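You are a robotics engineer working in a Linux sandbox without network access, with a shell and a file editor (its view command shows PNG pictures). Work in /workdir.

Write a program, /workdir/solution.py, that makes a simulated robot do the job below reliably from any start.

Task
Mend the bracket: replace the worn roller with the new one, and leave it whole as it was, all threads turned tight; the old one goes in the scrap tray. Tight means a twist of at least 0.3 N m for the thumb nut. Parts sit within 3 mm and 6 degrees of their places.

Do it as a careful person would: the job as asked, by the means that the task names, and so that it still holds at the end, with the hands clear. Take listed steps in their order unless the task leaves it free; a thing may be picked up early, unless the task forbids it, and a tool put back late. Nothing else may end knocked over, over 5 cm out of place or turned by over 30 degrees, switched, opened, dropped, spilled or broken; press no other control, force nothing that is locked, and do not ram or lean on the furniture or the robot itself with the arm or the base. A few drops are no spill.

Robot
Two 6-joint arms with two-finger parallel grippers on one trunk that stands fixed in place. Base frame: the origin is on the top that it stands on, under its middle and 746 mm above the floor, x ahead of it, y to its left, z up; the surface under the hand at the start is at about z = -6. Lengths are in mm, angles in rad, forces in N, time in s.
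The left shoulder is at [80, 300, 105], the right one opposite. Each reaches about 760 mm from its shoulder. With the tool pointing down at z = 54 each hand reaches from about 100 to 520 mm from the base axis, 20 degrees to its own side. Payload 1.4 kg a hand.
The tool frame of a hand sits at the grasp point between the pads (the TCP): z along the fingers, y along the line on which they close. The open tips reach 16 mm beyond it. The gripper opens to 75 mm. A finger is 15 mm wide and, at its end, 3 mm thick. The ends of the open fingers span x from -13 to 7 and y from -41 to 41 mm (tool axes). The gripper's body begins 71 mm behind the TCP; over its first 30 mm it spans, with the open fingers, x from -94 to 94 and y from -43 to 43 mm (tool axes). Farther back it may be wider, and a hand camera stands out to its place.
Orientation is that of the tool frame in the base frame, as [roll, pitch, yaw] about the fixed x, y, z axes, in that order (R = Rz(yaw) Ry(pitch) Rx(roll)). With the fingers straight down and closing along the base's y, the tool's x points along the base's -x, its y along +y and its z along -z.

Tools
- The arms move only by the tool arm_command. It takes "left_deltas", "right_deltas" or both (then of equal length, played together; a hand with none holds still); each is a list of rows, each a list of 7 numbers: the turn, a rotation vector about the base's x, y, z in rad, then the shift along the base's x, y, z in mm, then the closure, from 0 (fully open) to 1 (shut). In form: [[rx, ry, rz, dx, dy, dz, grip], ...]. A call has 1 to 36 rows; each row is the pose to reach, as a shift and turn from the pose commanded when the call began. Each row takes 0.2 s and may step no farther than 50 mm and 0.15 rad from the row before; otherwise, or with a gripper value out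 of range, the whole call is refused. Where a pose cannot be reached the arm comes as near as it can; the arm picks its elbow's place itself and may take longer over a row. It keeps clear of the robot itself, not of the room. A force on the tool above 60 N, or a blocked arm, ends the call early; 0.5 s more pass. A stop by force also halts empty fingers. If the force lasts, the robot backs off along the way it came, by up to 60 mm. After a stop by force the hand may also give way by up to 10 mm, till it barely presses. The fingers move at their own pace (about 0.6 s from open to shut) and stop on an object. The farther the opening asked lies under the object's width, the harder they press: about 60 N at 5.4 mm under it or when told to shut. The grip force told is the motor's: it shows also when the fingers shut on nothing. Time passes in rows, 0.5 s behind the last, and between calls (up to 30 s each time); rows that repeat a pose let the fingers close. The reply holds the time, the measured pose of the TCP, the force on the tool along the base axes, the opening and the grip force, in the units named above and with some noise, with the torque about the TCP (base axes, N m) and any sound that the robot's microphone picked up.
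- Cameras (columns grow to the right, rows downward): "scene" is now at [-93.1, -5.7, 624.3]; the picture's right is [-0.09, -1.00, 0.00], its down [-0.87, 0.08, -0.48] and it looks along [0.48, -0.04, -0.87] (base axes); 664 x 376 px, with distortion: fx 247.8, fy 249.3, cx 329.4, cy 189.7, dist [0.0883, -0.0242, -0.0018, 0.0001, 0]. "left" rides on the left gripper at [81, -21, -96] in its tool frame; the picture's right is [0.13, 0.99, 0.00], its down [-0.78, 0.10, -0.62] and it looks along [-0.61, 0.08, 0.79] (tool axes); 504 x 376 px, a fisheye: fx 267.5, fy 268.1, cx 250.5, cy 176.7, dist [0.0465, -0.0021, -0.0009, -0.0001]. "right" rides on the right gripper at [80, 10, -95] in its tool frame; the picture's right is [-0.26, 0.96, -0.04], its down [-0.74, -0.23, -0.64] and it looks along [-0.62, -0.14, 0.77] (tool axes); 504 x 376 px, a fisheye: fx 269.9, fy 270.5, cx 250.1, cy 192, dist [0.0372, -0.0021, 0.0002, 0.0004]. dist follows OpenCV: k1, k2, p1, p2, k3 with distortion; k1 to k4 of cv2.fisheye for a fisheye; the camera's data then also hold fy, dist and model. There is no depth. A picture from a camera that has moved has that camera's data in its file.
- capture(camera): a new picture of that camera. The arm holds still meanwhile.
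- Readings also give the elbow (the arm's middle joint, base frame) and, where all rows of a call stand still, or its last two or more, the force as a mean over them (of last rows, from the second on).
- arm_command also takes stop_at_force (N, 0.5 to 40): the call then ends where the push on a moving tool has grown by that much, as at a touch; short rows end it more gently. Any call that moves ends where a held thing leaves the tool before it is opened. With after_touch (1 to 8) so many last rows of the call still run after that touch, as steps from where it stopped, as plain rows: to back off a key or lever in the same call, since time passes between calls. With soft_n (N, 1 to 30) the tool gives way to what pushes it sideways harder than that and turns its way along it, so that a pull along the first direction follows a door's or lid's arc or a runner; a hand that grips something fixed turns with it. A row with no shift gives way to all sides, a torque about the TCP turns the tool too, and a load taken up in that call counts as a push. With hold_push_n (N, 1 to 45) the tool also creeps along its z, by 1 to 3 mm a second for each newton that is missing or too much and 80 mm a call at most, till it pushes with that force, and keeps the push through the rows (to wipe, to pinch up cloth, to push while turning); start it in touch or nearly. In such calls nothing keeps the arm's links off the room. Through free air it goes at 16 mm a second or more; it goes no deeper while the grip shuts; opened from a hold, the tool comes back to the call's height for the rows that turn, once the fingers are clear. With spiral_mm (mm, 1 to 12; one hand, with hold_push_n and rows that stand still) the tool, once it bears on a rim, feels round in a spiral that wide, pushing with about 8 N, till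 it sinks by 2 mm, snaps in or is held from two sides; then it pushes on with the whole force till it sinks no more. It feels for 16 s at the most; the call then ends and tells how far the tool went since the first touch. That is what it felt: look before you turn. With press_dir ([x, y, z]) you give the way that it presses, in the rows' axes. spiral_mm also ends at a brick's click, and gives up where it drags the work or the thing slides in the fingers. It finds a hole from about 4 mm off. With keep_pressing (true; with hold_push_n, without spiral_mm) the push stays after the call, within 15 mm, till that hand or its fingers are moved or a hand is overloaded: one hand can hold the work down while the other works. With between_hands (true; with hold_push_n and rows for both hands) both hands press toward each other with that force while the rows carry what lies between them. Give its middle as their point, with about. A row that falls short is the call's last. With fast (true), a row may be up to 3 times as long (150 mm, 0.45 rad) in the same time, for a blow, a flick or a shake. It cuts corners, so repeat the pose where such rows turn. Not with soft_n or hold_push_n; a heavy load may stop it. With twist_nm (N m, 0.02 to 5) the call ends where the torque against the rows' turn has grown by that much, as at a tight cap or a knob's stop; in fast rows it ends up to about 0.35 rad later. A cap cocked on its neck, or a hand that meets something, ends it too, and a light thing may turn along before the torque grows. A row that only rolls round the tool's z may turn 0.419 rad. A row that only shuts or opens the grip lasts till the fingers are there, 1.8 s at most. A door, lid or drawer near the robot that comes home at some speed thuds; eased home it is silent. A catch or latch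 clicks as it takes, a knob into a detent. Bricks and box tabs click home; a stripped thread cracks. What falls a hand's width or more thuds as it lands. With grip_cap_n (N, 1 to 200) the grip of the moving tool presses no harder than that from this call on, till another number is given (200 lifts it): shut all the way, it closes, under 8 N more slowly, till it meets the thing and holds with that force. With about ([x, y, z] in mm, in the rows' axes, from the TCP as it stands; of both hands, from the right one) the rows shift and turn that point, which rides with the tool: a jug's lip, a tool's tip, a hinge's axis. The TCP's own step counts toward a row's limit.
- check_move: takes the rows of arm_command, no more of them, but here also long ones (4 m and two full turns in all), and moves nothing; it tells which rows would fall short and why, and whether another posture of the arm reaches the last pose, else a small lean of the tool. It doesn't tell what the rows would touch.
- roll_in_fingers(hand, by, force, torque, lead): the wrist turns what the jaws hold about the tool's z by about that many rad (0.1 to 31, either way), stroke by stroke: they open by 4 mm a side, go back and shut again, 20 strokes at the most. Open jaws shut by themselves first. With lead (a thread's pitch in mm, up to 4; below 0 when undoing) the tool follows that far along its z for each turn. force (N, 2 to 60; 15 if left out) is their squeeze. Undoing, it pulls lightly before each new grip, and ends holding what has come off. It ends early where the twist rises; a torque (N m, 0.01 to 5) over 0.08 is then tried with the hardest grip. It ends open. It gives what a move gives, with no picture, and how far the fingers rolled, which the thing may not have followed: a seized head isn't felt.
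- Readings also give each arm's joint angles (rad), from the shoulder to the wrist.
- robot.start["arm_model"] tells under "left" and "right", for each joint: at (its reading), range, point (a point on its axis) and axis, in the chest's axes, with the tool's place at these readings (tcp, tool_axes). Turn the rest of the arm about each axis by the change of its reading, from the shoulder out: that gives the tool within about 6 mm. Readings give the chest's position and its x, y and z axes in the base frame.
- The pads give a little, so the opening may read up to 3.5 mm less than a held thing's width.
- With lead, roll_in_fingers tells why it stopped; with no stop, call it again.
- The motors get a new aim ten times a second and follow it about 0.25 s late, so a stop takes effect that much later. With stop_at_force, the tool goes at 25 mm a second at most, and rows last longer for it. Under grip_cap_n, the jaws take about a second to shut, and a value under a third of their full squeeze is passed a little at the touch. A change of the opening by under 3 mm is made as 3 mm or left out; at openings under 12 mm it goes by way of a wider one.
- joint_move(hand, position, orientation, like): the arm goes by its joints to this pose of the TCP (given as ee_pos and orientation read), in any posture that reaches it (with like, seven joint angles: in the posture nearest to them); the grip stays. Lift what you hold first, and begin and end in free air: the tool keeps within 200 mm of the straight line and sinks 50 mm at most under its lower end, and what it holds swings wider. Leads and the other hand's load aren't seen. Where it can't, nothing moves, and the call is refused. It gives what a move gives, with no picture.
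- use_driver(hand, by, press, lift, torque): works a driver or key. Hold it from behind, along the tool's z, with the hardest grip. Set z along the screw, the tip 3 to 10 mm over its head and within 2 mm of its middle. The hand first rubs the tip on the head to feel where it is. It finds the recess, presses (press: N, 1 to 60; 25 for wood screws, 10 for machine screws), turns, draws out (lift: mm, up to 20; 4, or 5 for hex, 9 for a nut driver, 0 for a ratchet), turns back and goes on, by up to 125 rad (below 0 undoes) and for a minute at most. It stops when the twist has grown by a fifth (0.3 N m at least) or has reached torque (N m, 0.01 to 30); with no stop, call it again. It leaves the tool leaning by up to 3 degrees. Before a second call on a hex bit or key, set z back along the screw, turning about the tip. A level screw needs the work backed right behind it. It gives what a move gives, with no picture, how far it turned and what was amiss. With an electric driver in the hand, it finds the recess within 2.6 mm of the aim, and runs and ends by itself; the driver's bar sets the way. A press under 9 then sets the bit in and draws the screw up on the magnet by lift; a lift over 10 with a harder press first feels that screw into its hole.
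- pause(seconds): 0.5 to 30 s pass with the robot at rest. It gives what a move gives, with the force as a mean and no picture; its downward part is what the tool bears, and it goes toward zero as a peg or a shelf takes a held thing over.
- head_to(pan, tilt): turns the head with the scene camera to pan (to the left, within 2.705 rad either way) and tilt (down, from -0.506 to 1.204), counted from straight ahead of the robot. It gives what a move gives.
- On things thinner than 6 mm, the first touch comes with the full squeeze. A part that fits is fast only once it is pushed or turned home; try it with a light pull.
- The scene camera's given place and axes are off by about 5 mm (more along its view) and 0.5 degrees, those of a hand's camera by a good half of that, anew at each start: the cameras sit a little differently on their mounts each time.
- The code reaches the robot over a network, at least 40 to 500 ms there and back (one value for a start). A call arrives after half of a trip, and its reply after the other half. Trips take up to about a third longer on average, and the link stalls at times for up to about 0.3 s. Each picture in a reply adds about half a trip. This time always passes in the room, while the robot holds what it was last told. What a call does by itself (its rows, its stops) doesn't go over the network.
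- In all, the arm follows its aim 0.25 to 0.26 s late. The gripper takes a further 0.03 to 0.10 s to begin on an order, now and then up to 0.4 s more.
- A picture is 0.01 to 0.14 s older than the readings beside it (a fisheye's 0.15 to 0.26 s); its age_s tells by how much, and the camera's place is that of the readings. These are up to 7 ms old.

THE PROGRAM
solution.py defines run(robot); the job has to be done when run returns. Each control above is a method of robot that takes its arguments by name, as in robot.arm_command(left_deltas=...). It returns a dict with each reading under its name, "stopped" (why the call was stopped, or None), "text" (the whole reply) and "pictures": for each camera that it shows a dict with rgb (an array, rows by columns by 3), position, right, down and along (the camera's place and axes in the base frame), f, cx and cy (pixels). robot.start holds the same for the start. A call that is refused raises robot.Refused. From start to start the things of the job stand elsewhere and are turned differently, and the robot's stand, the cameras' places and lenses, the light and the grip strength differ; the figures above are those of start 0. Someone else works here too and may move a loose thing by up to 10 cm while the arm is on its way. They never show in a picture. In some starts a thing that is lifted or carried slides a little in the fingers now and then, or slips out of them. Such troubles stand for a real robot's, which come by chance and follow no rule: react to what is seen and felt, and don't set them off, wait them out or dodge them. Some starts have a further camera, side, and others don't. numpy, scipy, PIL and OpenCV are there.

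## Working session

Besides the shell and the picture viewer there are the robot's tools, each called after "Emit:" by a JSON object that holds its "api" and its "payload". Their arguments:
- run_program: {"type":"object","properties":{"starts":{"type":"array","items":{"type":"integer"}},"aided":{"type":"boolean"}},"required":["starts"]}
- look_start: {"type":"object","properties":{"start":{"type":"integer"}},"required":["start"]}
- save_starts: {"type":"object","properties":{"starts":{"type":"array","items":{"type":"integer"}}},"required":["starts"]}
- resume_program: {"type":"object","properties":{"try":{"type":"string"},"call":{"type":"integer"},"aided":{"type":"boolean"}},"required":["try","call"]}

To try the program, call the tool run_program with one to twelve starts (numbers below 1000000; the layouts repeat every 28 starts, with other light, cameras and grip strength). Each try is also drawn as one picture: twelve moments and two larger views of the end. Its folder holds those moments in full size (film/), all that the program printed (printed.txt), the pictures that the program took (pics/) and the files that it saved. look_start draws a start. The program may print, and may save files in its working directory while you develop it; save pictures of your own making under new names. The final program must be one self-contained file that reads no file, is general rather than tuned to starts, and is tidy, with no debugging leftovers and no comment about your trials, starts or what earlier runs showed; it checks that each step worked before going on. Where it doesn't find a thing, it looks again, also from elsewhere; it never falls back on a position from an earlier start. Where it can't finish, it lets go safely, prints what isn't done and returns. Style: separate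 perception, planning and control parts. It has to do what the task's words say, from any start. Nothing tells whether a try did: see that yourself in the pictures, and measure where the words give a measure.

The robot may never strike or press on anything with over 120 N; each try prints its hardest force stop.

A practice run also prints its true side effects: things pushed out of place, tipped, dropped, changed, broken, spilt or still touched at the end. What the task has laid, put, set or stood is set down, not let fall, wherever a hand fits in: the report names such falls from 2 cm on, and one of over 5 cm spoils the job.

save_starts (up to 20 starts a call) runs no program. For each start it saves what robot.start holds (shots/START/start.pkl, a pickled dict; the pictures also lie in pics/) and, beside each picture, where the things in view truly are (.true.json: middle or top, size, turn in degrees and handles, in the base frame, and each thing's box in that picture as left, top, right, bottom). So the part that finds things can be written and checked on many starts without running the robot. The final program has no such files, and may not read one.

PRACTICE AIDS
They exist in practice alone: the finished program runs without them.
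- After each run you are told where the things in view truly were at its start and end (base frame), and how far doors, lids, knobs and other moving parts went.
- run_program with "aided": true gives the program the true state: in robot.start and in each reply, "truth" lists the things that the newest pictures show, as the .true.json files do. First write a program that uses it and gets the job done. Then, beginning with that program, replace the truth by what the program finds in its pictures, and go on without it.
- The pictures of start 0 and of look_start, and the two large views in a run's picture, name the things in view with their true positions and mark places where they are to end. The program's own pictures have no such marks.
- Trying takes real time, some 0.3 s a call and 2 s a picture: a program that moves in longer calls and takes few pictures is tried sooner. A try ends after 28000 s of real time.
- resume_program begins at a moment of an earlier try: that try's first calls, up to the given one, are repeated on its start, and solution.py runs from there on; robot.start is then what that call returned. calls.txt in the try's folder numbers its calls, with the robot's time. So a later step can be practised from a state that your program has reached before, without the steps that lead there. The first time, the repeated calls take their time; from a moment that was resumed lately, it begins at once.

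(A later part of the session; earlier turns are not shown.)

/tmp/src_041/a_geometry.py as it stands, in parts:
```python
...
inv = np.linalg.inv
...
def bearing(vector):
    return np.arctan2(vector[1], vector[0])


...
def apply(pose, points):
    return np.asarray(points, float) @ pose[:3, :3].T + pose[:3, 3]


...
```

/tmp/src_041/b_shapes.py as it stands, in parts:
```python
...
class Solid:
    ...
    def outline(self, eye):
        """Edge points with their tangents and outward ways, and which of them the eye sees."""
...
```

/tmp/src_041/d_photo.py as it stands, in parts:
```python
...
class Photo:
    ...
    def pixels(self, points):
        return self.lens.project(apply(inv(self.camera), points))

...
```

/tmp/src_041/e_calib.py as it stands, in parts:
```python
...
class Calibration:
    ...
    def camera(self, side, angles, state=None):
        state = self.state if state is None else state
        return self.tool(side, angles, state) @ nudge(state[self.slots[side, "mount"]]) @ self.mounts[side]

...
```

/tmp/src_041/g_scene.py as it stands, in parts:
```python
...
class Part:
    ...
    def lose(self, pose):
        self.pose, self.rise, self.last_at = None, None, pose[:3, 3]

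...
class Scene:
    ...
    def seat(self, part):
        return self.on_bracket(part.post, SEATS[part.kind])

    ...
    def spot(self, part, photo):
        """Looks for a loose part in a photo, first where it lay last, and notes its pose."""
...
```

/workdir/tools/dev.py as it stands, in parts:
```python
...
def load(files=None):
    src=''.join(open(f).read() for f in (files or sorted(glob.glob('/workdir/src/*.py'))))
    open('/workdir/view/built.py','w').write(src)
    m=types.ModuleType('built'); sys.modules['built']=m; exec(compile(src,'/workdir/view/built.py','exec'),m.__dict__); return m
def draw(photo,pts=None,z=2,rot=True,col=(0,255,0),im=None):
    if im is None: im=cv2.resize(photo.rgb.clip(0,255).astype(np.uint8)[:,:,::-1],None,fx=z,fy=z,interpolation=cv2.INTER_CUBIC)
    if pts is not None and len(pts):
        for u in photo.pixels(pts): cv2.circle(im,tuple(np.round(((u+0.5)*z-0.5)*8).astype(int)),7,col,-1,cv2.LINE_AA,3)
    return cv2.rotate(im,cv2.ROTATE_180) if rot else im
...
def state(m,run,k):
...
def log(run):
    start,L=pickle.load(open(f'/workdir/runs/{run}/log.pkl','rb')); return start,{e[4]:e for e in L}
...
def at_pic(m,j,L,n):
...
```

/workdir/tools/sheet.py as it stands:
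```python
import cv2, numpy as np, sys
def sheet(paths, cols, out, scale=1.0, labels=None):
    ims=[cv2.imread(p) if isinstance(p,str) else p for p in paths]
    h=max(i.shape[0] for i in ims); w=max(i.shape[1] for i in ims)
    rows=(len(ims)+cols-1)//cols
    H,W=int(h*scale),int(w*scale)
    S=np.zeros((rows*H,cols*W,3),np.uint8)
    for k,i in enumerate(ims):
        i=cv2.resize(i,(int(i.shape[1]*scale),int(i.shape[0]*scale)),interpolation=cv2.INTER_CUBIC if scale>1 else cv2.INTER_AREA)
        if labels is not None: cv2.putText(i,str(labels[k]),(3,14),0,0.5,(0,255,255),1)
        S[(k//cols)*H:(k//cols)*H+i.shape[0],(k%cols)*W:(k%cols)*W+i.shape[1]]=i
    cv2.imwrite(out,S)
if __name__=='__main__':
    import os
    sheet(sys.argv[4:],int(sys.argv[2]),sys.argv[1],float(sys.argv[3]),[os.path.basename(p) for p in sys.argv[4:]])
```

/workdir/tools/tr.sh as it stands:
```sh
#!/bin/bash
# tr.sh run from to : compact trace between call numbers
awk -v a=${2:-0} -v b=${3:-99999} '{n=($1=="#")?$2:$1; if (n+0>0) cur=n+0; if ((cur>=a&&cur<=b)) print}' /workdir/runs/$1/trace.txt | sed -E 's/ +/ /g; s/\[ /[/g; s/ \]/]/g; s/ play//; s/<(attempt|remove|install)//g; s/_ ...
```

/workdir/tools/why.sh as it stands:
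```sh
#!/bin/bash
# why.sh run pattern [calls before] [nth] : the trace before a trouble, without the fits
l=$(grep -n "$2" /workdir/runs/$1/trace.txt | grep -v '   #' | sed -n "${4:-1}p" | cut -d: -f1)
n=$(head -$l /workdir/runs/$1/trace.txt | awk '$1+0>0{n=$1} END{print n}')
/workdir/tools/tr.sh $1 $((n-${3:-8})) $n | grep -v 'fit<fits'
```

```bash
cd /workdir; W=170 tools/tr.sh 043_start247 320 400 | grep -v ' match \|fit<fits' | head -70
```

```text
 320 [travel<_dropping<go_to_rest] r tips [414.8 -23.2 185.2] F [0.3, 0.1, 0.4] Tz -0.03 g 0.0 o 75.0
While trying to take off the thumb nut: the thumb nut slipped out of the fingers
 321 [travel<_dropping<hover] l tips [98.2 0.9 135.7] F [0.0, 0.5, -0.3] Tz -0.01 g 0.0 o 74.4
 324 [travel<_dropping<look_from] l tips [84. -25.5 140.8] F [1.3, -0.4, 1.0] Tz 0.02 g 0.0 o 74.4
 325 spot thumb nut False 
 327 [travel<_dropping<look_from] l tips [82.1 -29.2 142.2] F [-0.5, -0.1, -0.1] Tz 0.0 g 0.0 o 74.4
 328 spot thumb nut False 
 330 [travel<_dropping<look_from] l tips [79.6 -27.3 141.7] F [0.8, -1.3, 0.3] Tz 0.03 g 0.0 o 74.4
 331 spot thumb nut True [436.2 46.6 28.6]
 332 [travel<_dropping<go_to_rest] l tips [-164.9 -239.4 186.] F [0.6, 0.1, 1.0] Tz 0.0 g 0.0 o 74.4
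While trying to take off the thumb nut: the thumb nut is out of reach
 333 [travel<_dropping<hover] l tips [95. 1.9 136.7] F [-1.3, 0.8, 0.0] Tz -0.02 g 0.0 o 74.4
 336 [travel<_dropping<look_from] l tips [4.1 -1.6 141.7] F [0.9, -0.1, 0.6] Tz -0.01 g 0.0 o 74.4
 337 spot thumb nut False 
 339 [travel<_dropping<look_from] l tips [4.1 -1.2 143.3] F [2.8, -2.3, 1.2] Tz 0.01 g 0.0 o 74.4
 340 spot thumb nut False 
 342 [travel<_dropping<look_from] l tips [3.5 -2.2 144.8] F [0.0, 1.1, -0.4] Tz 0.04 g 0.1 o 74.4
 343 spot thumb nut False 
 344 spot thumb nut False 
 346 [travel<_dropping<look_from] l tips [-84.7 -34.2 144.2] F [1.5, 0.5, 0.0] Tz 0.01 g 0.0 o 74.4
 347 spot thumb nut False 
 349 [travel<_dropping<look_from] l tips [-85.2 -33.4 143.4] F [1.2, -0.9, 0.2] Tz -0.02 g 0.1 o 74.4
 350 spot thumb nut False 
 352 [travel<_dropping<look_from] l tips [-86.9 -35.1 145.1] F [0.9, 0.9, 0.2] Tz 0.06 g 0.1 o 74.4
 353 spot thumb nut False 
 354 spot thumb nut False 
 356 [travel<_dropping<look_from] l tips [-235.3 -30. 144.8] F [-1.4, -0.1, -0.3] Tz 0.01 g 0.1 o 74.4
 357 spot thumb nut False 
 359 [travel<_dropping<look_from] l tips [-235. -25.2 142.9] F [1.0, -0.6, -0.4] Tz -0.01 g 0.0 o 74.4
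 360 spot thumb nut False 
 362 [travel<_dropping<look_from] l tips [-236. -27.5 143.8] F [0.9, 0.4, -0.3] Tz -0.01 g 0.0 o 74.4
 363 spot thumb nut False 
 364 [travel<_dropping<look_from] l tips [50.5 -291. 187.3] F [-0.7, 0.2, 0.3] Tz -0.01 g 0.1 o 74.4
 365 spot thumb nut True [452.5 33. 29.6]
 366 [travel<_dropping<go_to_rest] l tips [-166.6 -238.8 185.7] F [0.3, -0.2, -0.6] Tz 0.01 g 0.2 o 74.4
While trying to take off the thumb nut: the thumb nut is out of reach
 367 [travel<_dropping<hover] l tips [93.9 0.9 136.5] F [-1.3, 0.2, -1.2] Tz 0.04 g 0.1 o 74.4
 370 [travel<_dropping<look_from] l tips [6. -1.8 142.5] F [-0.2, -1.0, -0.6] Tz 0.01 g 0.1 o 74.4
 371 spot thumb nut False 
 373 [travel<_dropping<look_from] l tips [7.5 -1.5 144.1] F [0.7, 0.3, -0.6] Tz -0.02 g 0.0 o 74.4
 374 spot thumb nut False 
 376 [travel<_dropping<look_from] l tips [5.8 -1.4 144.3] F [1.1, -0.8, 0.6] Tz 0.02 g 0.0 o 74.4
 377 spot thumb nut False 
 378 spot thumb nut False 
 380 [travel<_dropping<look_from] l tips [-87.3 -36.9 143.5] F [-0.4, -0.2, 0.0] Tz 0.0 g 0.1 o 74.4
 381 spot thumb nut False 
 383 [travel<_dropping<look_from] l tips [-87. -35.6 144.1] F [-0.3, -0.1, 0.1] Tz 0.0 g 0.1 o 74.4
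 384 spot thumb nut False 
 386 [travel<_dropping<look_from] l tips [-86.9 -34. 144.3] F [0.8, -0.7, -0.5] Tz 0.03 g 0.0 o 74.4
 387 spot thumb nut False 
 388 spot thumb nut False 
 390 [travel<_dropping<look_from] l tips [-234.3 -26.2 148.5] F [-1.2, 0.3, -0.9] Tz -0.04 g 0.1 o 74.4
 391 spot thumb nut False 
 393 [travel<_dropping<look_from] l tips [-234.4 -26.8 143.7] F [-3.7, -1.0, -1.4] Tz 0.02 g 0.0 o 74.4
 394 spot thumb nut False 
 396 [travel<_dropping<look_from] l tips [-235.5 -26.6 143.1] F [1.6, 0.5, 1.2] Tz 0.02 g 0.1 o 74.4
 397 spot thumb nut False 
 398 [travel<_dropping<look_from] l tips [48.1 -292.5 187.1] F [0.5, -0.4, 0.3] Tz -0.02 g 0.2 o 74.4
 399 spot thumb nut False 
 400 [travel<_dropping<look_from] l tips [-89.8 -227.3 186.4] F [1.6, -1.0, 0.0] Tz 0.0 g 0.1 o 74.4
```

```bash
cd /workdir; grep -n 'DROP\|slipped\|While' runs/043_start252/trace.txt | head -5; cat tools/drop.py; cat tools/lost.py; cat tools/dev.py; cat tools/show.py
```

```text
255:While trying to take off the thumb nut: the thumb nut slipped out of the fingers
334:While trying to take off the thumb nut: a pose is out of the arm's reach
335:While trying to take off the thumb nut: a pose is out of the arm's reach
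336:While trying to take off the thumb nut: a pose is out of the arm's reach
337:While trying to take off the thumb nut: a pose is out of the arm's reach

# ---- development only: lets carried parts fall on purpose, to practise finding them again
_travel=Arm.travel; _drops={}
def _dropping(self,tool,opening=None):
    if 'rng' not in _drops:
        _drops['rng']=r=np.random.default_rng(int(_R[0].start['pictures']['scene']['rgb'].sum())+DROP_SEED); _drops['todo']=list(r.choice(DROP_STEPS,DROP_COUNT,replace=DROP_COUNT>len(DROP_STEPS)))
    k=_K[0]-1
    if self.load and k in _drops['todo']:
        _drops['todo'].remove(k); up,over=self.overhead(self.goal),self.overhead(tool)
        way=self.line(self.goal,up,20); arc=self.arc(up,over); way+=arc[:int(len(arc)*_drops['rng'].uniform(0.1,1))]
        self.follow(way[:-2] or way); self.goal=way[-1]
        steps=self._steps([self.reach(t) for t in way[-2:]],1); rows=self._rows(steps)
        for row in rows[self.side+'_deltas']: row[6]=float(1-(self.load.kind.width+8)/75)
        self.robot.arm_command(**rows); self.aim=steps[-1]; print('DROP',k,self.load.name,(apply(inv(self.calibration.bracket),tips_of(self.goal))).round())
        return self.open(self.load.kind.width+8)
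    return _travel(self,tool,opening)
Arm.travel=_dropping

# ---- development only: resume in the middle of a step, with the step's part lost under the hand
_td=Job.track_down
def _lost(s,part):
    if LOST:
        _R[0].n=LOST.pop(); r=_R[0]._r.start
        for a in s.arms: a._read(r); a.aim=a.angles; a.asked_opening=a.opening; a.aim_is_unsure=True
        s.worker.goal=s.worker.tool; part.lose(s.worker.tool)
        if globals().get('HELD'): s.helper.goal=s.helper.tool; s.go_to_rest(s.worker); s.ease_off(s.helper); s.go_to_rest(s.helper)
    return _td(s,part)
Job.track_down=_lost
ATTEMPTS=5
def _gu(s,undone): print('Not done',undone[0])
Job.give_up=_gu
import sys,glob,types,pickle,numpy as np,cv2
sys.path.insert(0,'/workdir/tools')
from sheet import sheet
np.set_printoptions(precision=2,suppress=True,linewidth=200)
def load(files=None):
    src=''.join(open(f).read() for f in (files or sorted(glob.glob('/workdir/src/*.py'))))
    open('/workdir/view/built.py','w').write(src)
    m=types.ModuleType('built'); sys.modules['built']=m; exec(compile(src,'/workdir/view/built.py','exec'),m.__dict__); return m
def draw(photo,pts=None,z=2,rot=True,col=(0,255,0),im=None):
    if im is None: im=cv2.resize(photo.rgb.clip(0,255).astype(np.uint8)[:,:,::-1],None,fx=z,fy=z,interpolation=cv2.INTER_CUBIC)
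    if pts is not None and len(pts):
        for u in photo.pixels(pts): cv2.circle(im,tuple(np.round(((u+0.5)*z-0.5)*8).astype(int)),7,col,-1,cv2.LINE_AA,3)
    return cv2.rotate(im,cv2.ROTATE_180) if rot else im
class FakeRobot:
    class Refused(Exception): pass
    def check_move(s,**k): return {'text':'every row is in reach'}
def state(m,run,k):
    R=FakeRobot()
    class U(pickle.Unpickler):
        def persistent_load(s,key): return R if key=='robot' else m.__dict__[key]
    n,start,d=U(open(f'/workdir/runs/{run}/state{k}.pkl','rb')).load()
    R.start=start
    j=m.Job.__new__(m.Job); j.__dict__.update(d)
    for p in j.scene.parts.values():
        for k,v in dict(last_at=None,misses=[],is_askew=False,holes={p.post+x for x in p.kind.holes}).items(): p.__dict__.setdefault(k,v)
    j.planner.__dict__.setdefault('failed_presses',[]); j.scene.__dict__.setdefault('shaded',j.scene.bare&False)
    return j
def log(run):
    start,L=pickle.load(open(f'/workdir/runs/{run}/log.pkl','rb')); return start,{e[4]:e for e in L}
def pic(L,n):
    p=dict(list(L[n][2]['pictures'].values())[0]); p['rgb']=cv2.imdecode(p['rgb'],1); return p
def at_pic(m,j,L,n):
    "sets the arm to where it was at capture n and gives the photo"
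    side=L[n][1]['camera']; arm=[a for a in j.arms if a.side==side][0]
    for k in range(n,min(L)-1,-1):
        if 'left_opening' in L[k][2]:
            for a in j.arms: a._read(L[k][2])
            break
    p=pic(L,n); arm.angles=arm.chain.inverse(m.stated_pose(p)@m.inv(arm.stated_mount),arm.angles)
    return j.scene.photo(arm,p)
"show.py run n[:k][f] ... : picture n with the k-th match's points; f = full frame"
import sys; sys.path.insert(0,'/workdir/tools')
from dev import *
m=load(); ims=[]; labels=[]
for a in sys.argv[1:]:
    if '_start' in a: start,L=log(a); V=pickle.load(open(f'/workdir/runs/{a}/views.pkl','rb')); continue
    full=a.endswith('f'); n,_,k=a.rstrip('f').partition(':'); n=int(n); vs=[v for v in V if v['n']==n]
    if not vs: ims.append(draw(m.Photo(pic(L,n),np.eye(4)),z=1,rot=L[n][1]['camera'] in('left','right'))); labels.append(a); continue
    v=vs[int(k or 0)]; ph=m.Photo(pic(L,n),v['camera']); rot=ph.lens.fisheye
    if full or not len(v['pts']): ims.append(draw(ph,v['pts'],z=1,rot=rot)); labels.append(a); continue
    ph.rgb=255*(ph.rgb/255)**0.7
    u=ph.pixels(v['pts']); c=(u.min(0)+u.max(0))/2; z=float(np.clip(min(420/(np.ptp(u[:,0])+1),310/(np.ptp(u[:,1])+1)),1,6))
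    for pts in (None,v['pts']):
        im=draw(ph,pts,z=z,rot=False); im=cv2.getRectSubPix(im,(504,376),tuple(map(float,c*z)))
        ims.append(cv2.rotate(im,cv2.ROTATE_180) if rot else im); labels.append(a)
sheet(ims,2 if len(ims)<=4 else 4,'/workdir/view/a.png',1.0 if len(ims)<=4 else 0.7,labels)
```

```bash
cd /workdir; python tools/show.py 043_start247 322f 325f 328f 331
```

```text
(no output)
```

View /workdir/view/a.png

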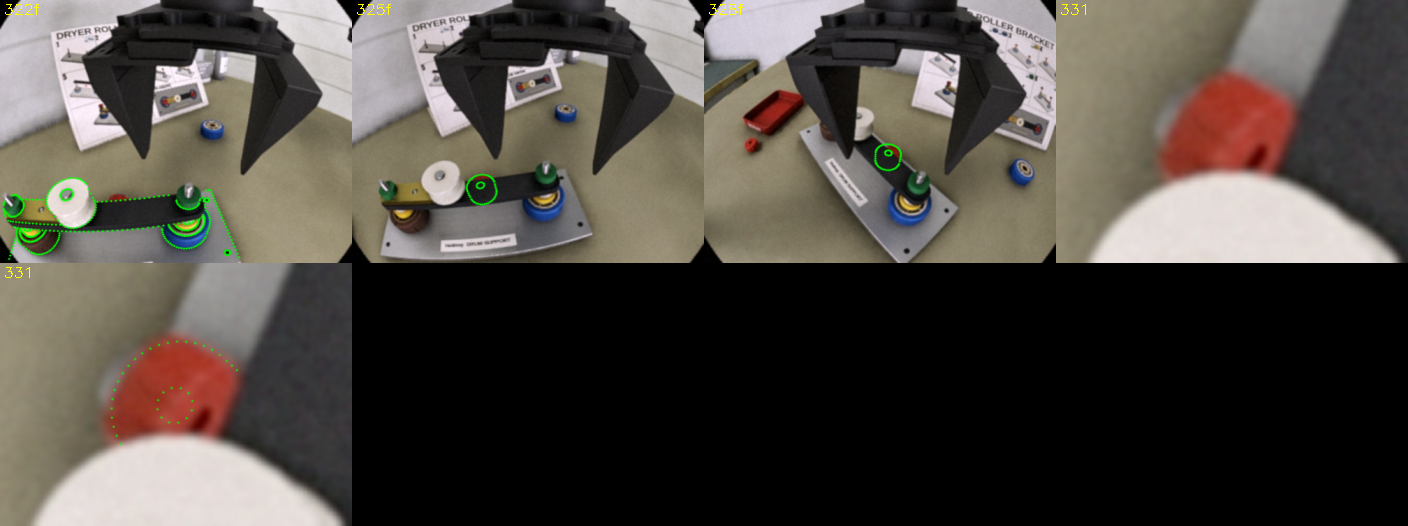

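```bash
cd /workdir; cat src/*.py > solution.py; python -m py_compile solution.py; rm -rf /tmp/src_044; cp -r src /tmp/src_044; tail -5 solution.py
```

```text
    steps = job.steps()
    for number, (words, action) in enumerate(steps):
        if not job.attempt(words, action):
            return job.give_up([words for words, _ in steps[number:]])
    print("The roller is replaced and both thumb nuts are tight.")
```

Emit:
{"api": "run_program", "payload": {"starts": [258,259]}}

```text
start 258: the program ran to its end; ended at 1763 s after 1055 calls; force stops 0; side effects: none; picture: runs/044_start258/film.png
truly, at the start (base frame, mm): bracket plate middle [249.0, -76.0, 49.0], turned -46.0 degrees; new roller middle [287.0, -438.0, 8.0], turned 76.0 degrees; roller middle [312.0, -142.0, 31.0], turned -46.0 degrees; nylon spacer middle [312.0, -142.0, 57.0], turned -46.0 degrees; axle brace middle [249.0, -76.0, 72.0], turned -46.0 degrees; idler arm middle [215.0, -40.0, 89.0], turned -46.0 degrees; damping bush middle [186.0, -10.0, 85.0], turned -46.0 degrees; damping bush middle [312.0, -142.0, 85.0], turned -46.0 degrees; retaining ring middle [186.0, -10.0, 47.0], turned -46.0 degrees; retaining ring middle [312.0, -142.0, 47.0], turned -46.0 degrees; thumb nut middle [186.0, -10.0, 100.0], turned -48.0 degrees; thumb nut middle [312.0, -142.0, 100.0], turned 49.0 degrees; worn roller middle [186.0, -10.0, 31.0], turned -46.0 degrees; scrap top [392.0, 272.0, 0.0], turned -82.0 degrees; scrap tray middle [392.0, 272.0, 10.0], turned -82.0 degrees; leaflet middle [649.0, -234.0, 132.0], turned -81.0 degrees
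truly, at the end (base frame, mm): bracket plate middle [249.0, -76.0, 49.0], turned -47.0 degrees; new roller middle [186.0, -9.0, 31.0], turned 173.0 degrees; roller middle [312.0, -142.0, 31.0], turned -47.0 degrees; nylon spacer middle [186.0, -9.0, 57.0], turned -32.0 degrees; nylon spacer middle [312.0, -142.0, 57.0], turned -48.0 degrees; axle brace middle [249.0, -75.0, 72.0], turned -47.0 degrees; idler arm middle [216.0, -39.0, 89.0], turned -46.0 degrees; damping bush middle [187.0, -9.0, 85.0], turned -34.0 degrees; damping bush middle [312.0, -141.0, 85.0], turned -105.0 degrees; retaining ring middle [186.0, -10.0, 47.0], turned 54.0 degrees; retaining ring middle [312.0, -142.0, 47.0], turned -47.0 degrees; thumb nut middle [186.0, -10.0, 99.0], turned -112.0 degrees; thumb nut middle [312.0, -142.0, 99.0], turned -12.0 degrees; worn roller middle [403.0, 274.0, 12.0], turned 42.0 degrees; scrap top [392.0, 272.0, 0.0], turned -82.0 degrees; scrap tray middle [392.0, 272.0, 10.0], turned -82.0 degrees
While trying to fit the bush: the bush caught on its post
While trying to fit the bush: the bush caught on its post
The roller is replaced and both thumb nuts are tight.

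start 259: the program ran to its end; ended at 2069 s after 1044 calls; force stops 0; side effects: none; picture: runs/044_start259/film.png
truly, at the start (base frame, mm): bracket plate middle [361.0, -207.0, 49.0], turned -103.0 degrees; new roller middle [277.0, -486.0, 8.0], turned 16.0 degrees; roller middle [340.0, -296.0, 31.0], turned -103.0 degrees; axle brace middle [361.0, -207.0, 71.0], turned -103.0 degrees; idler arm middle [372.0, -159.0, 89.0], turned -103.0 degrees; damping bush middle [381.0, -119.0, 84.0], turned -103.0 degrees; damping bush middle [340.0, -296.0, 84.0], turned -103.0 degrees; retaining ring middle [381.0, -118.0, 47.0], turned -103.0 degrees; retaining ring middle [340.0, -296.0, 47.0], turned -103.0 degrees; thumb nut middle [381.0, -118.0, 99.0], turned 122.0 degrees; thumb nut middle [340.0, -296.0, 98.0], turned -103.0 degrees; worn roller middle [381.0, -118.0, 31.0], turned -103.0 degrees; scrap top [493.0, 143.0, 0.0], turned -102.0 degrees; scrap tray middle [493.0, 143.0, 11.0], turned -102.0 degrees; leaflet middle [642.0, -199.0, 122.0], turned -93.0 degrees
truly, at the end (base frame, mm): bracket plate middle [361.0, -207.0, 49.0], turned -103.0 degrees; new roller middle [381.0, -118.0, 31.0], turned 88.0 degrees; roller middle [341.0, -296.0, 31.0], turned -103.0 degrees; nylon spacer middle [381.0, -118.0, 56.0], turned -161.0 degrees; nylon spacer middle [341.0, -296.0, 56.0], turned -98.0 degrees; axle brace middle [361.0, -206.0, 71.0], turned -103.0 degrees; idler arm middle [372.0, -158.0, 89.0], turned -103.0 degrees; damping bush middle [381.0, -118.0, 84.0], turned 173.0 degrees; damping bush middle [342.0, -295.0, 84.0], turned -117.0 degrees; retaining ring middle [381.0, -118.0, 47.0], turned -51.0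 degrees; retaining ring middle [341.0, -296.0, 47.0], turned -103.0 degrees; thumb nut middle [381.0, -118.0, 98.0], turned -80.0 degrees; thumb nut middle [341.0, -296.0, 98.0], turned -149.0 degrees; worn roller middle [501.0, 138.0, 12.0], turned -15.0 degrees; scrap top [493.0, 143.0, 0.0], turned -102.0 degrees; scrap tray middle [493.0, 143.0, 11.0], turned -102.0 degrees
The roller is replaced and both thumb nuts are tight.
```

```bash
cd /workdir; for r in 254 255; do echo == $r; grep -n 'DROP\|While' runs/043_start$r/trace.txt | cut -c1-150 | head -24; done; W=170 tools/why.sh 043_start254 "missed the thumb" 26 1 | grep -v ' match \|check_move' | tail -30
```

```text
== 254
246:DROP 1 thumb nut [106.   2. 148.]
248:While trying to take off the thumb nut: the thumb nut slipped out of the fingers
346:While trying to take off the thumb nut: the fingers missed the thumb nut
386:While trying to take off the thumb nut: the fingers missed the thumb nut
930:While trying to take off the thumb nut: the thumb nut is out of reach
1255:While trying to take off the thumb nut: something is in the right hand's way
1261:While trying to take off the thumb nut: something is in the right hand's way
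1267:While trying to take off the thumb nut: something is in the right hand's way
1273:While trying to take off the thumb nut: something is in the right hand's way
== 255
219:DROP 1 thumb nut [ 76. -33. 148.]
221:While trying to take off the thumb nut: the thumb nut slipped out of the fingers
300:While trying to take off the thumb nut: the fingers missed the thumb nut
344:While trying to take off the thumb nut: the fingers missed the thumb nut
796:While trying to take off the thumb nut: the thumb nut can't be found
877:While trying to take off the thumb nut: the fingers missed the thumb nut
908:While trying to take off the thumb nut: the thumb nut is out of reach
1332:While trying to take off the thumb nut: the thumb nut can't be found
1425:While trying to take off the thumb nut: the fingers missed the thumb nut
 254 [travel<_dropping<go_to_rest] l tips [-439.8 209.3 194.2] F [0.0, -0.4, -0.1] Tz 0.0 g 0.3 o 75.0
 255 [travel<_dropping<hover] r tips [95.1 -1.7 140.5] F [0.3, 0.8, -0.3] Tz 0.04 g 0.1 o 75.0
 258 [travel<_dropping<look_from] r tips [115.5 18.9 151.7] F [-0.5, -0.8, -0.9] Tz -0.04 g 0.1 o 75.0
 259 spot thumb nut False 
 261 [travel<_dropping<look_from] r tips [115. 19.8 151.] F [0.2, -1.3, 0.0] Tz 0.0 g 0.0 o 75.0
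 262 spot thumb nut True [394.9 -356.7 15.2]
 264 [travel<_dropping<pick_up] r tips [271.9 119.9 89.1] F [0.7, -0.4, 0.8] Tz 0.03 g 0.1 o 75.0
 265 spot thumb nut True [380.5 -346.2 4.6]
 267 [move<travel<_dropping] r tips [271.6 119.4 135.7] F [1.0, 1.2, -1.1] Tz 0.04 g 0.1 o 75.0
 268 [travel<_dropping<pick_up] r tips [271.5 116.6 88.6] F [0.2, -0.7, -0.6] Tz 0.0 g 0.1 o 75.0
 269 spot thumb nut True [380.6 -341.2 4.7]
 270 [move<pick_up<pick_up_somehow] r tips [267.9 118.8 38.1] F [1.2, -1.5, -0.3] Tz -0.02 g 0.1 o 45.3
 271 spot thumb nut True [382.3 -340.7 5.]
 272 [move<pick_up<pick_up_somehow] r tips [266.5 119.9 36.1] F [0.3, -1.0, -0.1] Tz 0.02 g 0.1 o 42.1
 273 [move<pick_up<pick_up_somehow] r tips [268.1 121.1 13.4] F [0.0, 0.2, -0.2] Tz -0.02 g 0.1 o 42.1
 274 [shut<grip<pick_up] r tips [267.7 120.7 10.9] F [0.1, 0.5, 0.2] Tz 0.0 g 16.8 o 30.4
 275 [open<grip<pick_up] r tips [267.7 120.5 10.9] F [-0.8, -0.3, 0.0] Tz -0.03 g 0.0 o 43.2
 276 [settle<grip<pick_up] r tips [266.6 121.5 11.6] F [0.9, -0.3, 0.0] Tz 0.04 g 0.1 o 43.2
 277 [shut<grip<pick_up] r tips [267.5 121.7 13.5] F [1.1, -1.9, -0.2] Tz 0.01 g 17.0 o 30.1
 278 [open<grip<pick_up] r tips [266.9 121.8 13.7] F [-0.8, 0.6, -0.1] Tz 0.0 g 0.1 o 43.2
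 279 [shut<grip<pick_up] r tips [267.6 121.6 12.8] F [-1.5, 0.3, 0.4] Tz -0.05 g 16.8 o 30.1
 280 [open<grip<pick_up] r tips [266.2 122.4 13.] F [-0.3, 0.1, 0.5] Tz -0.02 g 0.0 o 43.2
While trying to take off the thumb nut: the fingers missed the thumb nut
```

```bash
cd /workdir; cat src/c_parts.py; sed -n 1,103p src/b_shapes.py
```

```text
# Rolls and pitches at which a part may come to rest other than level and upright.
PROPPED, ON_SIDE, ON_OTHER_SIDE, UPSIDE_DOWN = (0, 0), (np.pi / 2, 0), (-np.pi / 2, 0), (np.pi, 0)


def bore(radius, height, tint, x=0.0):
    return [hole(radius, end, tint, (x, 0)) for end in (0, height)]


class Kind:
    """A sort of part: its solids from its underside up, where the fingertips go and how hard they squeeze.

    It is looked for by the colour of one solid, its cue. Its falls are the ways in which it may lie
    after one. A soft part may be squashed by no more than its give.
    """

    def __init__(self, solids, colour, grip_height, squeeze, grip_x=0.0, holes=(0.0,),
                 cue=0, falls=(PROPPED, ON_SIDE), give=np.inf):
        body = solids[0]
        self.solids, self.colour, self.squeeze = solids, colour, squeeze
        self.holes, self.cue, self.falls, self.give = holes, solids[cue], falls, give
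        self.grip_point, self.waist = np.array([grip_x, 0.0, grip_height]), np.array([grip_x, 0.0, body.middle[2]])
        self.is_round, self.is_vivid = not body.core.any(), colour in (RED, GREEN, BLUE, YELLOW)
        self.middle, self.width, self.body_top = body.middle, body.width, body.profile[-1, 1]
        rims = [solid.outline(1000 * UP)[0] for solid in solids]
        self.body_hull, self.hull = rims[0], np.vstack(rims)
        self.height = self.hull[:, 2].max()
        self.mounted = [body.tinted(colour) if cue == 0 else body]  # how it looks on the bracket, its holes filled
        self.mounted += [solid for solid in solids[1:] if solid.radius > 7 or solid.at[0] not in holes]

    def shows(self, colour):
        return max(np.dot(colour, self.colour), np.dot(colour, self.solids[0].tint)) > 0.2

    def across(self, grasp):
        """The line in its frame along which the fingers of a tool at this pose come to hold it."""
        x, y, z = grasp[:3, 1]
        axis = np.array([x, y, 0] if self.is_round else [0, y * (abs(y) > 0.45), z * (abs(z) > 0.3)])
        return axis / norm(axis)

    def span(self, grasp):
        return self.width if self.is_round else np.ptp(self.body_hull @ self.across(grasp))

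    def pinched(self, grasp, size):
        """A tool's pose in the part's frame once the fingers have squared and centred it."""
        fingers, axis, point = grasp[:3, 1], self.across(grasp), self.waist * size
        grasp = turned(grasp, np.cross(fingers, axis) / np.sinc(np.arccos(min(fingers @ axis, 1)) / np.pi), point)
        grasp = pose_of(axis * (axis @ (point - grasp[:3, 3]))) @ grasp
        return flat_pose(0, 0, np.pi / 2 - bearing(axis)) @ grasp if self.is_round else grasp

    def resting(self, pose, size, level=0.0):
        """The pose, raised or lowered till the part touches a level."""
        return raised(pose, level - apply(pose, self.hull * size)[:, 2].min())


# The bracket's frame lies on the table under the middle of the plate; the idler sits on the post at -x.
POST_X, PIN_X, PULLEY_X = 95.0, -58.0, -15.9
PLATE_TOP, SHANK_TOP, PIN_TOP, POST_TOP = 15.45, 67.2, 86.3, 109.0
THREAD_PITCH, THREAD_LENGTH, MOST_TURNS = 1.25, 6.3, 11

POSTS = [Solid(drum(*section), None, (x, 0)) for x in (-POST_X, POST_X)
         for section in ((11, PLATE_TOP, 24), (6, 24, SHANK_TOP), (4, SHANK_TOP, POST_TOP))]
PLATE = [Solid([(0, PLATE_TOP)], EITHER, core=(149.9, 59.9)),
         Solid([(0, PLATE_TOP)], EITHER, (0, -41.9), core=(50.2, 8.2)),
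         Solid(drum(1, 0, PLATE_TOP - 0.5), None, core=(149, 59), gap=50),
         *(hole(3.4, PLATE_TOP, LIGHT, (x, y)) for x in (-138.4, 138.4) for y in (-42, 42)), *POSTS]

ROLLER = Kind([Solid(drum(27.75, 0, 24.2, 2), BLUE), *bore(21.2, 24.2, BLUE)], BLUE, 14.0, 25)
WORN_ROLLER = Kind([Solid(drum(27.75, 0, 24.2, 2), EITHER), *bore(21.2, 24.2, DARK)], DRAB, 14.0, 25)
RING = Kind([Solid(drum(14.65, 0, 8.1), YELLOW, gap=2), *bore(6.3, 8.1, LIGHT)], YELLOW, 3.0, 40)
SPACER = Kind([Solid(drum(11.05, 0, 12.1), EITHER, gap=2), *bore(6.25, 12.1, LIGHT)], LIGHT, 5.0, 20)
BUSH = Kind([Solid(drum(11.45, 0, 8.8), DARK_GREEN, gap=2), *bore(4.4, 8.8, LIGHT)], GREEN, 3.5, 15, give=3.5)
NUT = Kind([Solid(drum(14.55, 5.8, 20, 1), RED, gap=2), hole(3.9, 0, LIGHT), hole(3.9, 20, RED),
            Solid(drum(9.3, 0, 5.8), EITHER)], RED, 9.5, 20, falls=(PROPPED, ON_SIDE, UPSIDE_DOWN))
BRACE = Kind([Solid(drum(11.2, 0, 10), DARK, core=(100.7, 3.5)), Solid(drum(12, 10, 18.1), None, (POST_X, 0)),
              *bore(4.5, 10, LIGHT, -POST_X), *bore(4.5, 18.1, LIGHT, POST_X),
              Solid([(2.8, 17)], LIGHT, (PIN_X, 0), gap=1.2)], DARK, 2.5, 50, holes=(-POST_X, POST_X),
             falls=(PROPPED, ON_SIDE, ON_OTHER_SIDE, UPSIDE_DOWN))
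IDLER = Kind([Solid(drum(7.3, 0, 8), YELLOW, (-57.5, 0), core=(44.5, 5.55)), *bore(3.55, 8, YELLOW, PIN_X),
              *bore(4.5, 8, YELLOW, -POST_X), Solid(drum(21, 8.9, 31.4), EITHER, (PULLEY_X, 0)),
              Solid(drum(6.05, 31.4, 32.6), DARK, (PULLEY_X, 0), gap=2)], LIGHT, 3.3, 50, -70.0, (-POST_X, PIN_X),
             cue=-2, falls=(PROPPED, (0.9, -0.1), (-0.9, -0.1), (np.pi / 2, -0.1), (-np.pi / 2, -0.1), (np.pi, -0.3)))

TRAY_FLOOR, TRAY_HEIGHT = 4.0, 27.0
TRAY = [Solid(drum(2, 0, TRAY_FLOOR - 0.5), None, core=(66, 56), gap=50)]
TRAY += [Solid(drum(3, 0, TRAY_HEIGHT), None, at, core, gap=50) for side in (1, -1)
         for at, core in (((0, 55 * side), (65, 0)), ((65 * side, 0), (0, 55)))]

# What sits on a post from the bottom up, each with the height of its underside.
SEATS = {ROLLER: 23.8, WORN_ROLLER: 23.8, RING: 48.4, SPACER: 56.5, BRACE: 69.0, IDLER: 79.0, BUSH: 87.1, NUT: 96.0}


# ======================================================================================
# Perception: the shapes of the things, at their nominal size
# ======================================================================================

# The way in which the colour changes from just outside an outline to just inside it.
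RED, GREEN, DARK_GREEN, BLUE = (1, -0.6, -0.4), (-0.7, 1, -0.3), (-0.95, 0.75, -0.35), (-0.8, -0.2, 1)
YELLOW, LIGHT, DARK, DRAB = (0.55, 0.45, -1), (0.45, 0.55, 0.7), (-0.58, -0.58, -0.58), (-1.3, 0.2, -0.3)
EITHER = (0, 0, 0)


class Solid:
    """An upright profile of (radius, height) pairs, swept round a point or a core rectangle.

    With a single pair it is a flat mark, which at height 0 is on the underside. Without a tint it
    only hides what lies behind it.
    """

    def __init__(self, profile, tint, at=(0, 0), core=(0, 0), gap=3.0):
        self.profile, self.tint = np.array(profile, float), tint
        self.at, self.core = np.array(at, float), np.array(core, float)
        self.is_mark = len(profile) == 1
        self.radius, self.middle = self.profile[:, 0].max(), np.r_[self.at, self.profile[:, 1].mean()]
        self.width = 2 * (self.radius + self.core[1])
        steps = max(3, round(self.radius * np.pi / 2 / gap)) if self.radius > 0 else 0
        angles = (np.arange(4 * steps) + 0.5) * np.pi / 2 / max(steps, 1)
        normals = [(np.cos(a), np.sin(a)) for a in angles]
        corners = [np.sign(n) for n in normals]
        for axis, order in ((0, 1), (1, -1)):
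            count = round(self.core[axis] / gap * 1.2)
            for side in (1, -1):
                corners += [((2 * k + 1) / count - 1, side)[::order] for k in range(count)]
                normals += [(0, side)[::order]] * count
        self.corners = np.array(corners)
        self.normals = np.c_[normals, np.zeros(len(normals))]

    def outline(self, eye):
        """Edge points with their tangents and outward ways, and which of them the eye sees."""
        out = self.normals
        foot = np.c_[self.corners * self.core + self.at, np.zeros(len(out))]
        rise = np.diff(self.profile, axis=0)
        faces = np.vstack([[0, -1], rise[:, ::-1] * [1, -1] / norm(rise, axis=1)[:, None], [0, 1]])
        pieces = []
        for (radius, height), below, above in zip(self.profile, faces, faces[1:]):
            points = foot + radius * out + height * UP
            sight = np.c_[((eye - points) * out).sum(1), eye[2] - points[:, 2]]
            seen = (sight[:, 1] > 0) == (height > 0) if self.is_mark else (sight @ below) * (sight @ above) < 0
            slant = (1, 0) if self.is_mark else below + above
            pieces.append((points, np.cross(UP, out), slant[0] * out + slant[1] * UP, seen))
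        if not self.core.any():
            toward = eye[:2] - self.at
            for (radius, height), (wider, higher) in zip(self.profile, rise):
                cosine = (radius + wider * (eye[2] - height) / higher) / max(norm(toward), 1e-6)
                share = np.array([[0.2], [0.5], [0.8]])
                for side in (1, -1):
                    way = along(bearing(toward) + side * np.arccos(np.clip(cosine, -1, 1)))
                    slope = way * wider + UP * higher
                    points = np.r_[self.at, height] + way * radius + share * slope
                    pieces.append((points, np.tile(slope / higher, (3, 1)), np.tile(way, (3, 1)),
                                   np.full(3, abs(cosine) < 0.9 and higher > 4)))
        return [np.concatenate(column) for column in zip(*pieces)]

    def hides(self, eye, points, margin):
        """Which of the points lie behind this solid."""
        sight = eye - points
        climb = np.where(np.abs(sight[:, 2]) < 1e-6, 1e-6, sight[:, 2])
        ends = np.sort(np.clip((self.profile[[0, -1], 1:] - points[:, 2]) / climb, 0.003, 1), axis=0)
        shares = ends[0] + np.linspace(0, 1, 9)[:, None] * (ends[1] - ends[0])
        off = points[:, :2] + shares[..., None] * sight[:, :2] - self.at
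        distance = norm(np.maximum(np.abs(off) - self.core, 0), axis=2).min(0)
        return (distance < self.radius + margin) & (ends[1] > ends[0])

    def distance(self, points):
        aside = norm(np.maximum(np.abs(points[..., :2] - self.at) - self.core, 0), axis=-1) - self.radius
        above = np.maximum(points[..., 2] - self.profile[-1, 1], self.profile[0, 1] - points[..., 2])
        return np.hypot(np.maximum(aside, 0), np.maximum(above, 0))

    def tinted(self, tint):
        twin = copy.copy(self)
        twin.tint = None if self.tint is None else tint
        return twin


def gap_to(model, size, points):
    """How far each point is from the nearest solid of a model, a list of (solids, world pose) pairs."""
    gap = np.full(points.shape[:-1], 1000.0)
    for solids, pose in model:
        local = apply(inv(pose), points) / size
        for solid in solids:
            if not solid.is_mark:
                gap = np.minimum(gap, solid.distance(local) * size)
    return gap


def drum(radius, low, high, bevel=0.0):
    if not bevel:
        return [(radius, low), (radius, high)]
    return [(radius - bevel, low), (radius, low + bevel), (radius, high - bevel), (radius - bevel, high)]


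def hole(radius, height, tint, at=(0, 0)):
    return Solid([(radius, height)], -np.array(tint), at, gap=1.8)
```

```bash
cd /workdir; grep '== step 1 ' runs/043_start25[45]/trace.txt; W=170 tools/why.sh 043_start255 "missed the thumb" 18 1 | grep -v ' match \|check_move' | tail -30; python tools/show.py 043_start254 265 269 271 043_start255 ; grep -n ' 27[01] ' runs/043_start254/trace.txt | cut -c1-170 | head -20
```

```text
runs/043_start254/trace.txt:== step 1 take off the thumb nut call 144 t 265.4 size 0.9296 bracket [ 202.22 -149.18  -70.93]
runs/043_start255/trace.txt:== step 1 take off the thumb nut call 140 t 288.0 size 0.9600 bracket [ 343.72 -182.43  -37.41]
 240 [travel<_dropping<look_from] r tips [64.1 -48.8 146.4] F [1.2, -0.1, 0.3] Tz -0.01 g 0.1 o 75.1
 241 spot thumb nut True [356.9 -293.5 3.7]
 243 [travel<_dropping<look_from] r tips [70.2 -89.2 145.9] F [0.5, -0.8, 1.4] Tz 0.01 g 0.0 o 75.1
 244 spot thumb nut True [272. -316.1 -0.8]
 246 [travel<_dropping<pick_up] r tips [86.6 -74.6 87.1] F [-0.7, -0.2, -0.2] Tz -0.03 g 0.0 o 75.1
 247 spot thumb nut True [356.8 -290.9 4.1]
 248 [move<pick_up<pick_up_somehow] r tips [84.1 -72.9 37.1] F [1.9, -1.6, 0.3] Tz 0.02 g 0.0 o 51.0
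 249 spot thumb nut True [356.7 -290.5 4.9]
 250 [move<pick_up<pick_up_somehow] r tips [84.9 -72.3 38.] F [1.0, -1.7, 0.0] Tz 0.04 g 0.1 o 42.0
 251 [move<pick_up<pick_up_somehow] r tips [85. -72. 14.8] F [-0.3, 0.4, 1.3] Tz 0.0 g 0.0 o 42.0
 252 [settle<grip<pick_up] r tips [84.5 -72.8 12.3] F [-0.4, -0.3, 0.1] Tz -0.01 g 0.0 o 42.0
 253 [shut<grip<pick_up] r tips [84.8 -73.3 11.8] F [-1.3, 0.3, -0.3] Tz -0.04 g 15.8 o 31.6
 254 [open<grip<pick_up] r tips [84.4 -72.7 12.] F [0.5, -0.4, 0.4] Tz -0.01 g 0.1 o 43.5
 255 [shut<grip<pick_up] r tips [83.9 -72.2 11.5] F [0.5, -1.4, 2.4] Tz 0.02 g 16.6 o 31.6
 256 [open<grip<pick_up] r tips [84.1 -72.6 11.4] F [0.3, 0.2, 0.3] Tz 0.0 g 0.0 o 43.5
 257 [shut<grip<pick_up] r tips [83.6 -73.1 10.9] F [-0.7, 0.7, 0.2] Tz 0.01 g 16.6 o 31.6
 258 [open<grip<pick_up] r tips [83.7 -73.2 10.8] F [0.9, 0.9, -0.3] Tz 0.01 g 0.1 o 43.5
While trying to take off the thumb nut: the fingers missed the thumb nut
334: 270 play [move<pick_up<pick_up_somehow] r tips [267.9 118.8  38.1] err [-0.7 -0.6 -0.9 -2.7 -3.2  5.1] F [1.2, -1.5, -0.3] Tz -0.02 g 0.1 o 45.3
335: 271 match [_m<fit<refit] n=62 q=0.89 [ 1.6 -0.4  0.4 -0.7 -0.4 -0.4]
336: 271 spot thumb nut True [ 382.3 -340.7    5. ]
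```

View /workdir/view/a.png

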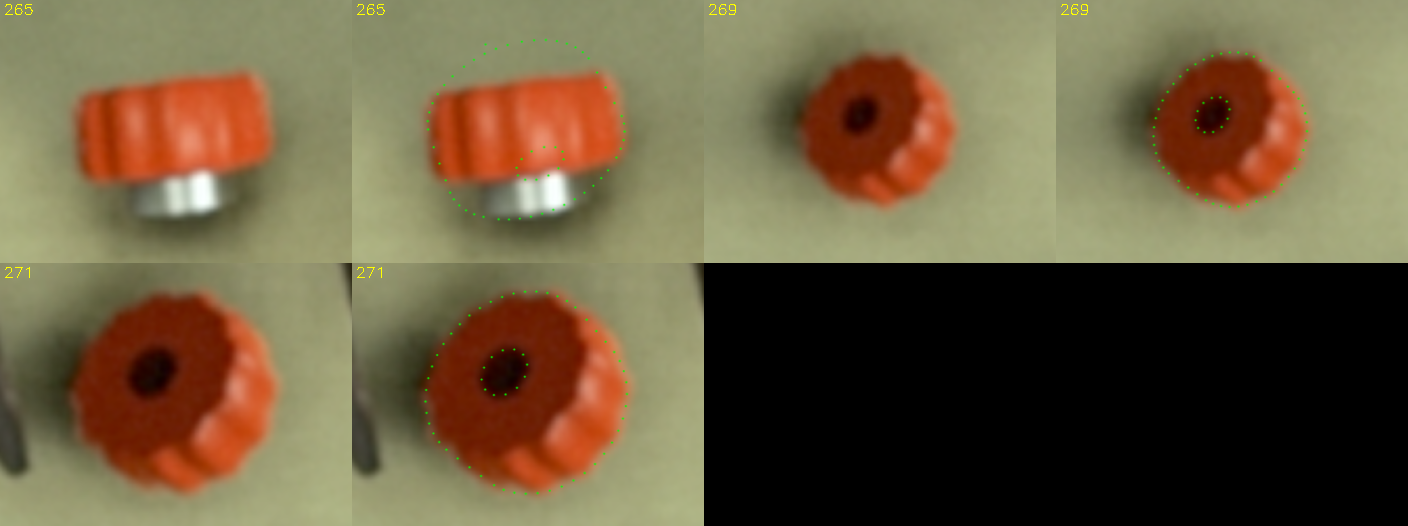

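```bash
cd /workdir; cat > tools/t_pose.py <<'EOF'
"t_pose.py run step KIND post n ... : replays spot over these pictures, printing all fits"
import sys; sys.path.insert(0,'/workdir/tools')
from dev import *
m=load(); run,step,kind,post=sys.argv[1:5]
j=state(m,run,int(step)); start,L=log(run); s=j.scene
part=s.parts[getattr(m,kind),float(post)]; part.lose(s.seat(part)); ims=[]; labels=[]
f0=s.fit; rec=[]
def fit(p,ph,g,d,l):
    q,pose=f0(p,ph,g,d,l); rec.append((q,pose,d)); return q,pose
s.fit=fit
def desc(p): return f"mid {m.apply(p,part.kind.middle*s.size).round(1)} tilt {np.degrees(np.arccos(p[2,2])):.0f} to {np.degrees(m.bearing(p[:3,2])):.0f}"
for n in sys.argv[5:]:
    if n=='x': part.lose(s.seat(part)); continue
    ph=at_pic(m,j,L,int(n)); rec.clear(); ok=s.spot(part,ph)
    print(n,ok,desc(part.pose) if part.pose is not None else '')
    for q,p,d in sorted(rec,key=lambda r:-r[0])[:4]: print('    ',round(q,2),desc(p),d)
    if part.pose is not None:
        eye=m.apply(m.inv(part.pose),ph.camera[:3,3])/s.size
        pts=np.vstack([(lambda o:o[0][o[3]])(so.outline(eye)) for so in part.kind.solids]); pts=m.apply(part.pose,pts*s.size)
        u=ph.pixels(pts); c=u.mean(0); z=float(np.clip(200/np.ptp(u[:,0]),1,6))
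        im=cv2.getRectSubPix(draw(ph,pts,z=z,rot=False),(380,380),tuple(map(float,c*z))); ims.append(cv2.rotate(im,cv2.ROTATE_180)); labels.append(n)
if ims: sheet(ims,4,'/workdir/view/a.png',0.8,labels)
EOF
python tools/t_pose.py 043_start254 1 NUT 95 259 262 265 269 271; python tools/t_pose.py 043_start255 1 NUT 95 241 247 249
```

```text
259 False 
     0.57 mid [158.3 -86.1  54.8] tilt 91 to -166 (3, 3, 1, 0.1, 0.0001, 0.25)
     0.55 mid [156.8 -85.2  54.9] tilt 80 to 167 (3, 3, 1, 0.1, 0.0001, 0.25)
     0.5 mid [ 389.9 -351.7   13.9] tilt 87 to 103 (3, 3, 1, 0.1, 0.0001, 0.25)
     0.5 mid [ 380.9 -346.5   13.1] tilt 103 to 41 (3, 3, 1, 0.1, 0.0001, 0.25)
262 True mid [ 388.8 -349.2   13.4] tilt 99 to 142
     0.81 mid [ 388.8 -349.2   13.4] tilt 99 to 142 (3, 3, 1, 0.1, 0.0001, 0.25)
     0.81 mid [ 388.3 -348.5   13.2] tilt 99 to 142 (3, 3, 1, 0.1, 0.0001, 0.25)
     0.8 mid [ 388.6 -349.1   13.3] tilt 99 to 142 (3, 3, 1, 0.1, 0.0001, 0.25)
     0.73 mid [ 389.2 -346.7    8.5] tilt 38 to -56 (5, 5, 5, 0.25, 0.25, 0.0001)
265 False mid [ 388.8 -349.2   13.4] tilt 99 to 142
     0.51 mid [ 385.7 -349.7   14.4] tilt 21 to -57 (5, 5, 5, 0.25, 0.25, 0.0001)
     0.44 mid [ 390.  -356.2   13.4] tilt 95 to 30 (3, 3, 1, 0.1, 0.0001, 0.25)
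     0.37 mid [ 388.7 -353.4   15.6] tilt 85 to 129 (3, 3, 1, 0.1, 0.0001, 0.25)
     0.35 mid [ 388.1 -352.5   13. ] tilt 0 to 0 (5, 5, 1, 0.002, 0.002, 0.0001)
269 True mid [ 388.  -349.4   15.1] tilt 0 to 0
     0.89 mid [ 388.2 -349.5   17.4] tilt 5 to 177 (5, 5, 5, 0.25, 0.25, 0.0001)
     0.84 mid [ 388.  -349.4   15.1] tilt 0 to 0 (5, 5, 1, 0.002, 0.002, 0.0001)
     0.55 mid [ 387.2 -349.4   13.6] tilt 109 to 142 (4, 4, 0.5, 0.05, 0.05, 0.05)
     0.0 mid [ 492.4 -284.7   12. ] tilt 0 to 0 (5, 5, 1, 0.002, 0.002, 0.0001)
271 True mid [ 389.4 -349.    15.9] tilt 0 to 0
     0.64 mid [ 389.4 -349.    15.9] tilt 0 to 0 (4, 4, 0.5, 0.002, 0.002, 0.002)
241 True mid [ 363.1 -290.9   13.5] tilt 39 to 25
     1.0 mid [ 363.1 -290.9   13.5] tilt 39 to 25 (5, 5, 5, 0.25, 0.25, 0.0001)
     0.84 mid [ 362.4 -290.7   13.9] tilt 72 to -177 (3, 3, 1, 0.1, 0.0001, 0.25)
     0.83 mid [ 362.3 -290.6   14.1] tilt 71 to -173 (3, 3, 1, 0.1, 0.0001, 0.25)
     0.65 mid [ 362.8 -290.9   12.2] tilt 0 to 0 (5, 5, 1, 0.002, 0.002, 0.0001)
247 True mid [ 363.2 -288.6   13.9] tilt 39 to 24
     0.78 mid [ 363.2 -288.6   13.9] tilt 39 to 24 (4, 4, 0.5, 0.05, 0.05, 0.05)
     0.65 mid [ 362.9 -289.7   15.9] tilt 39 to 25 (5, 5, 5, 0.25, 0.25, 0.0001)
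     0.47 mid [ 358.9 -291.4   13.1] tilt 74 to 23 (3, 3, 1, 0.1, 0.0001, 0.25)
     0.35 mid [ 361.8 -291.    13.3] tilt 87 to -104 (3, 3, 1, 0.1, 0.0001, 0.25)
249 True mid [ 363.  -288.2   14.6] tilt 39 to 23
     0.83 mid [ 363.  -288.2   14.6] tilt 39 to 23 (4, 4, 0.5, 0.05, 0.05, 0.05)
     0.61 mid [ 362.5 -290.3   15.8] tilt 28 to 23 (5, 5, 5, 0.25, 0.25, 0.0001)
     0.47 mid [ 358.2 -290.9   12.9] tilt 74 to 19 (3, 3, 1, 0.1, 0.0001, 0.25)
     0.38 mid [ 362.3 -287.3   11.3] tilt 0 to 0 (5, 5, 1, 0.002, 0.002, 0.0001)
```

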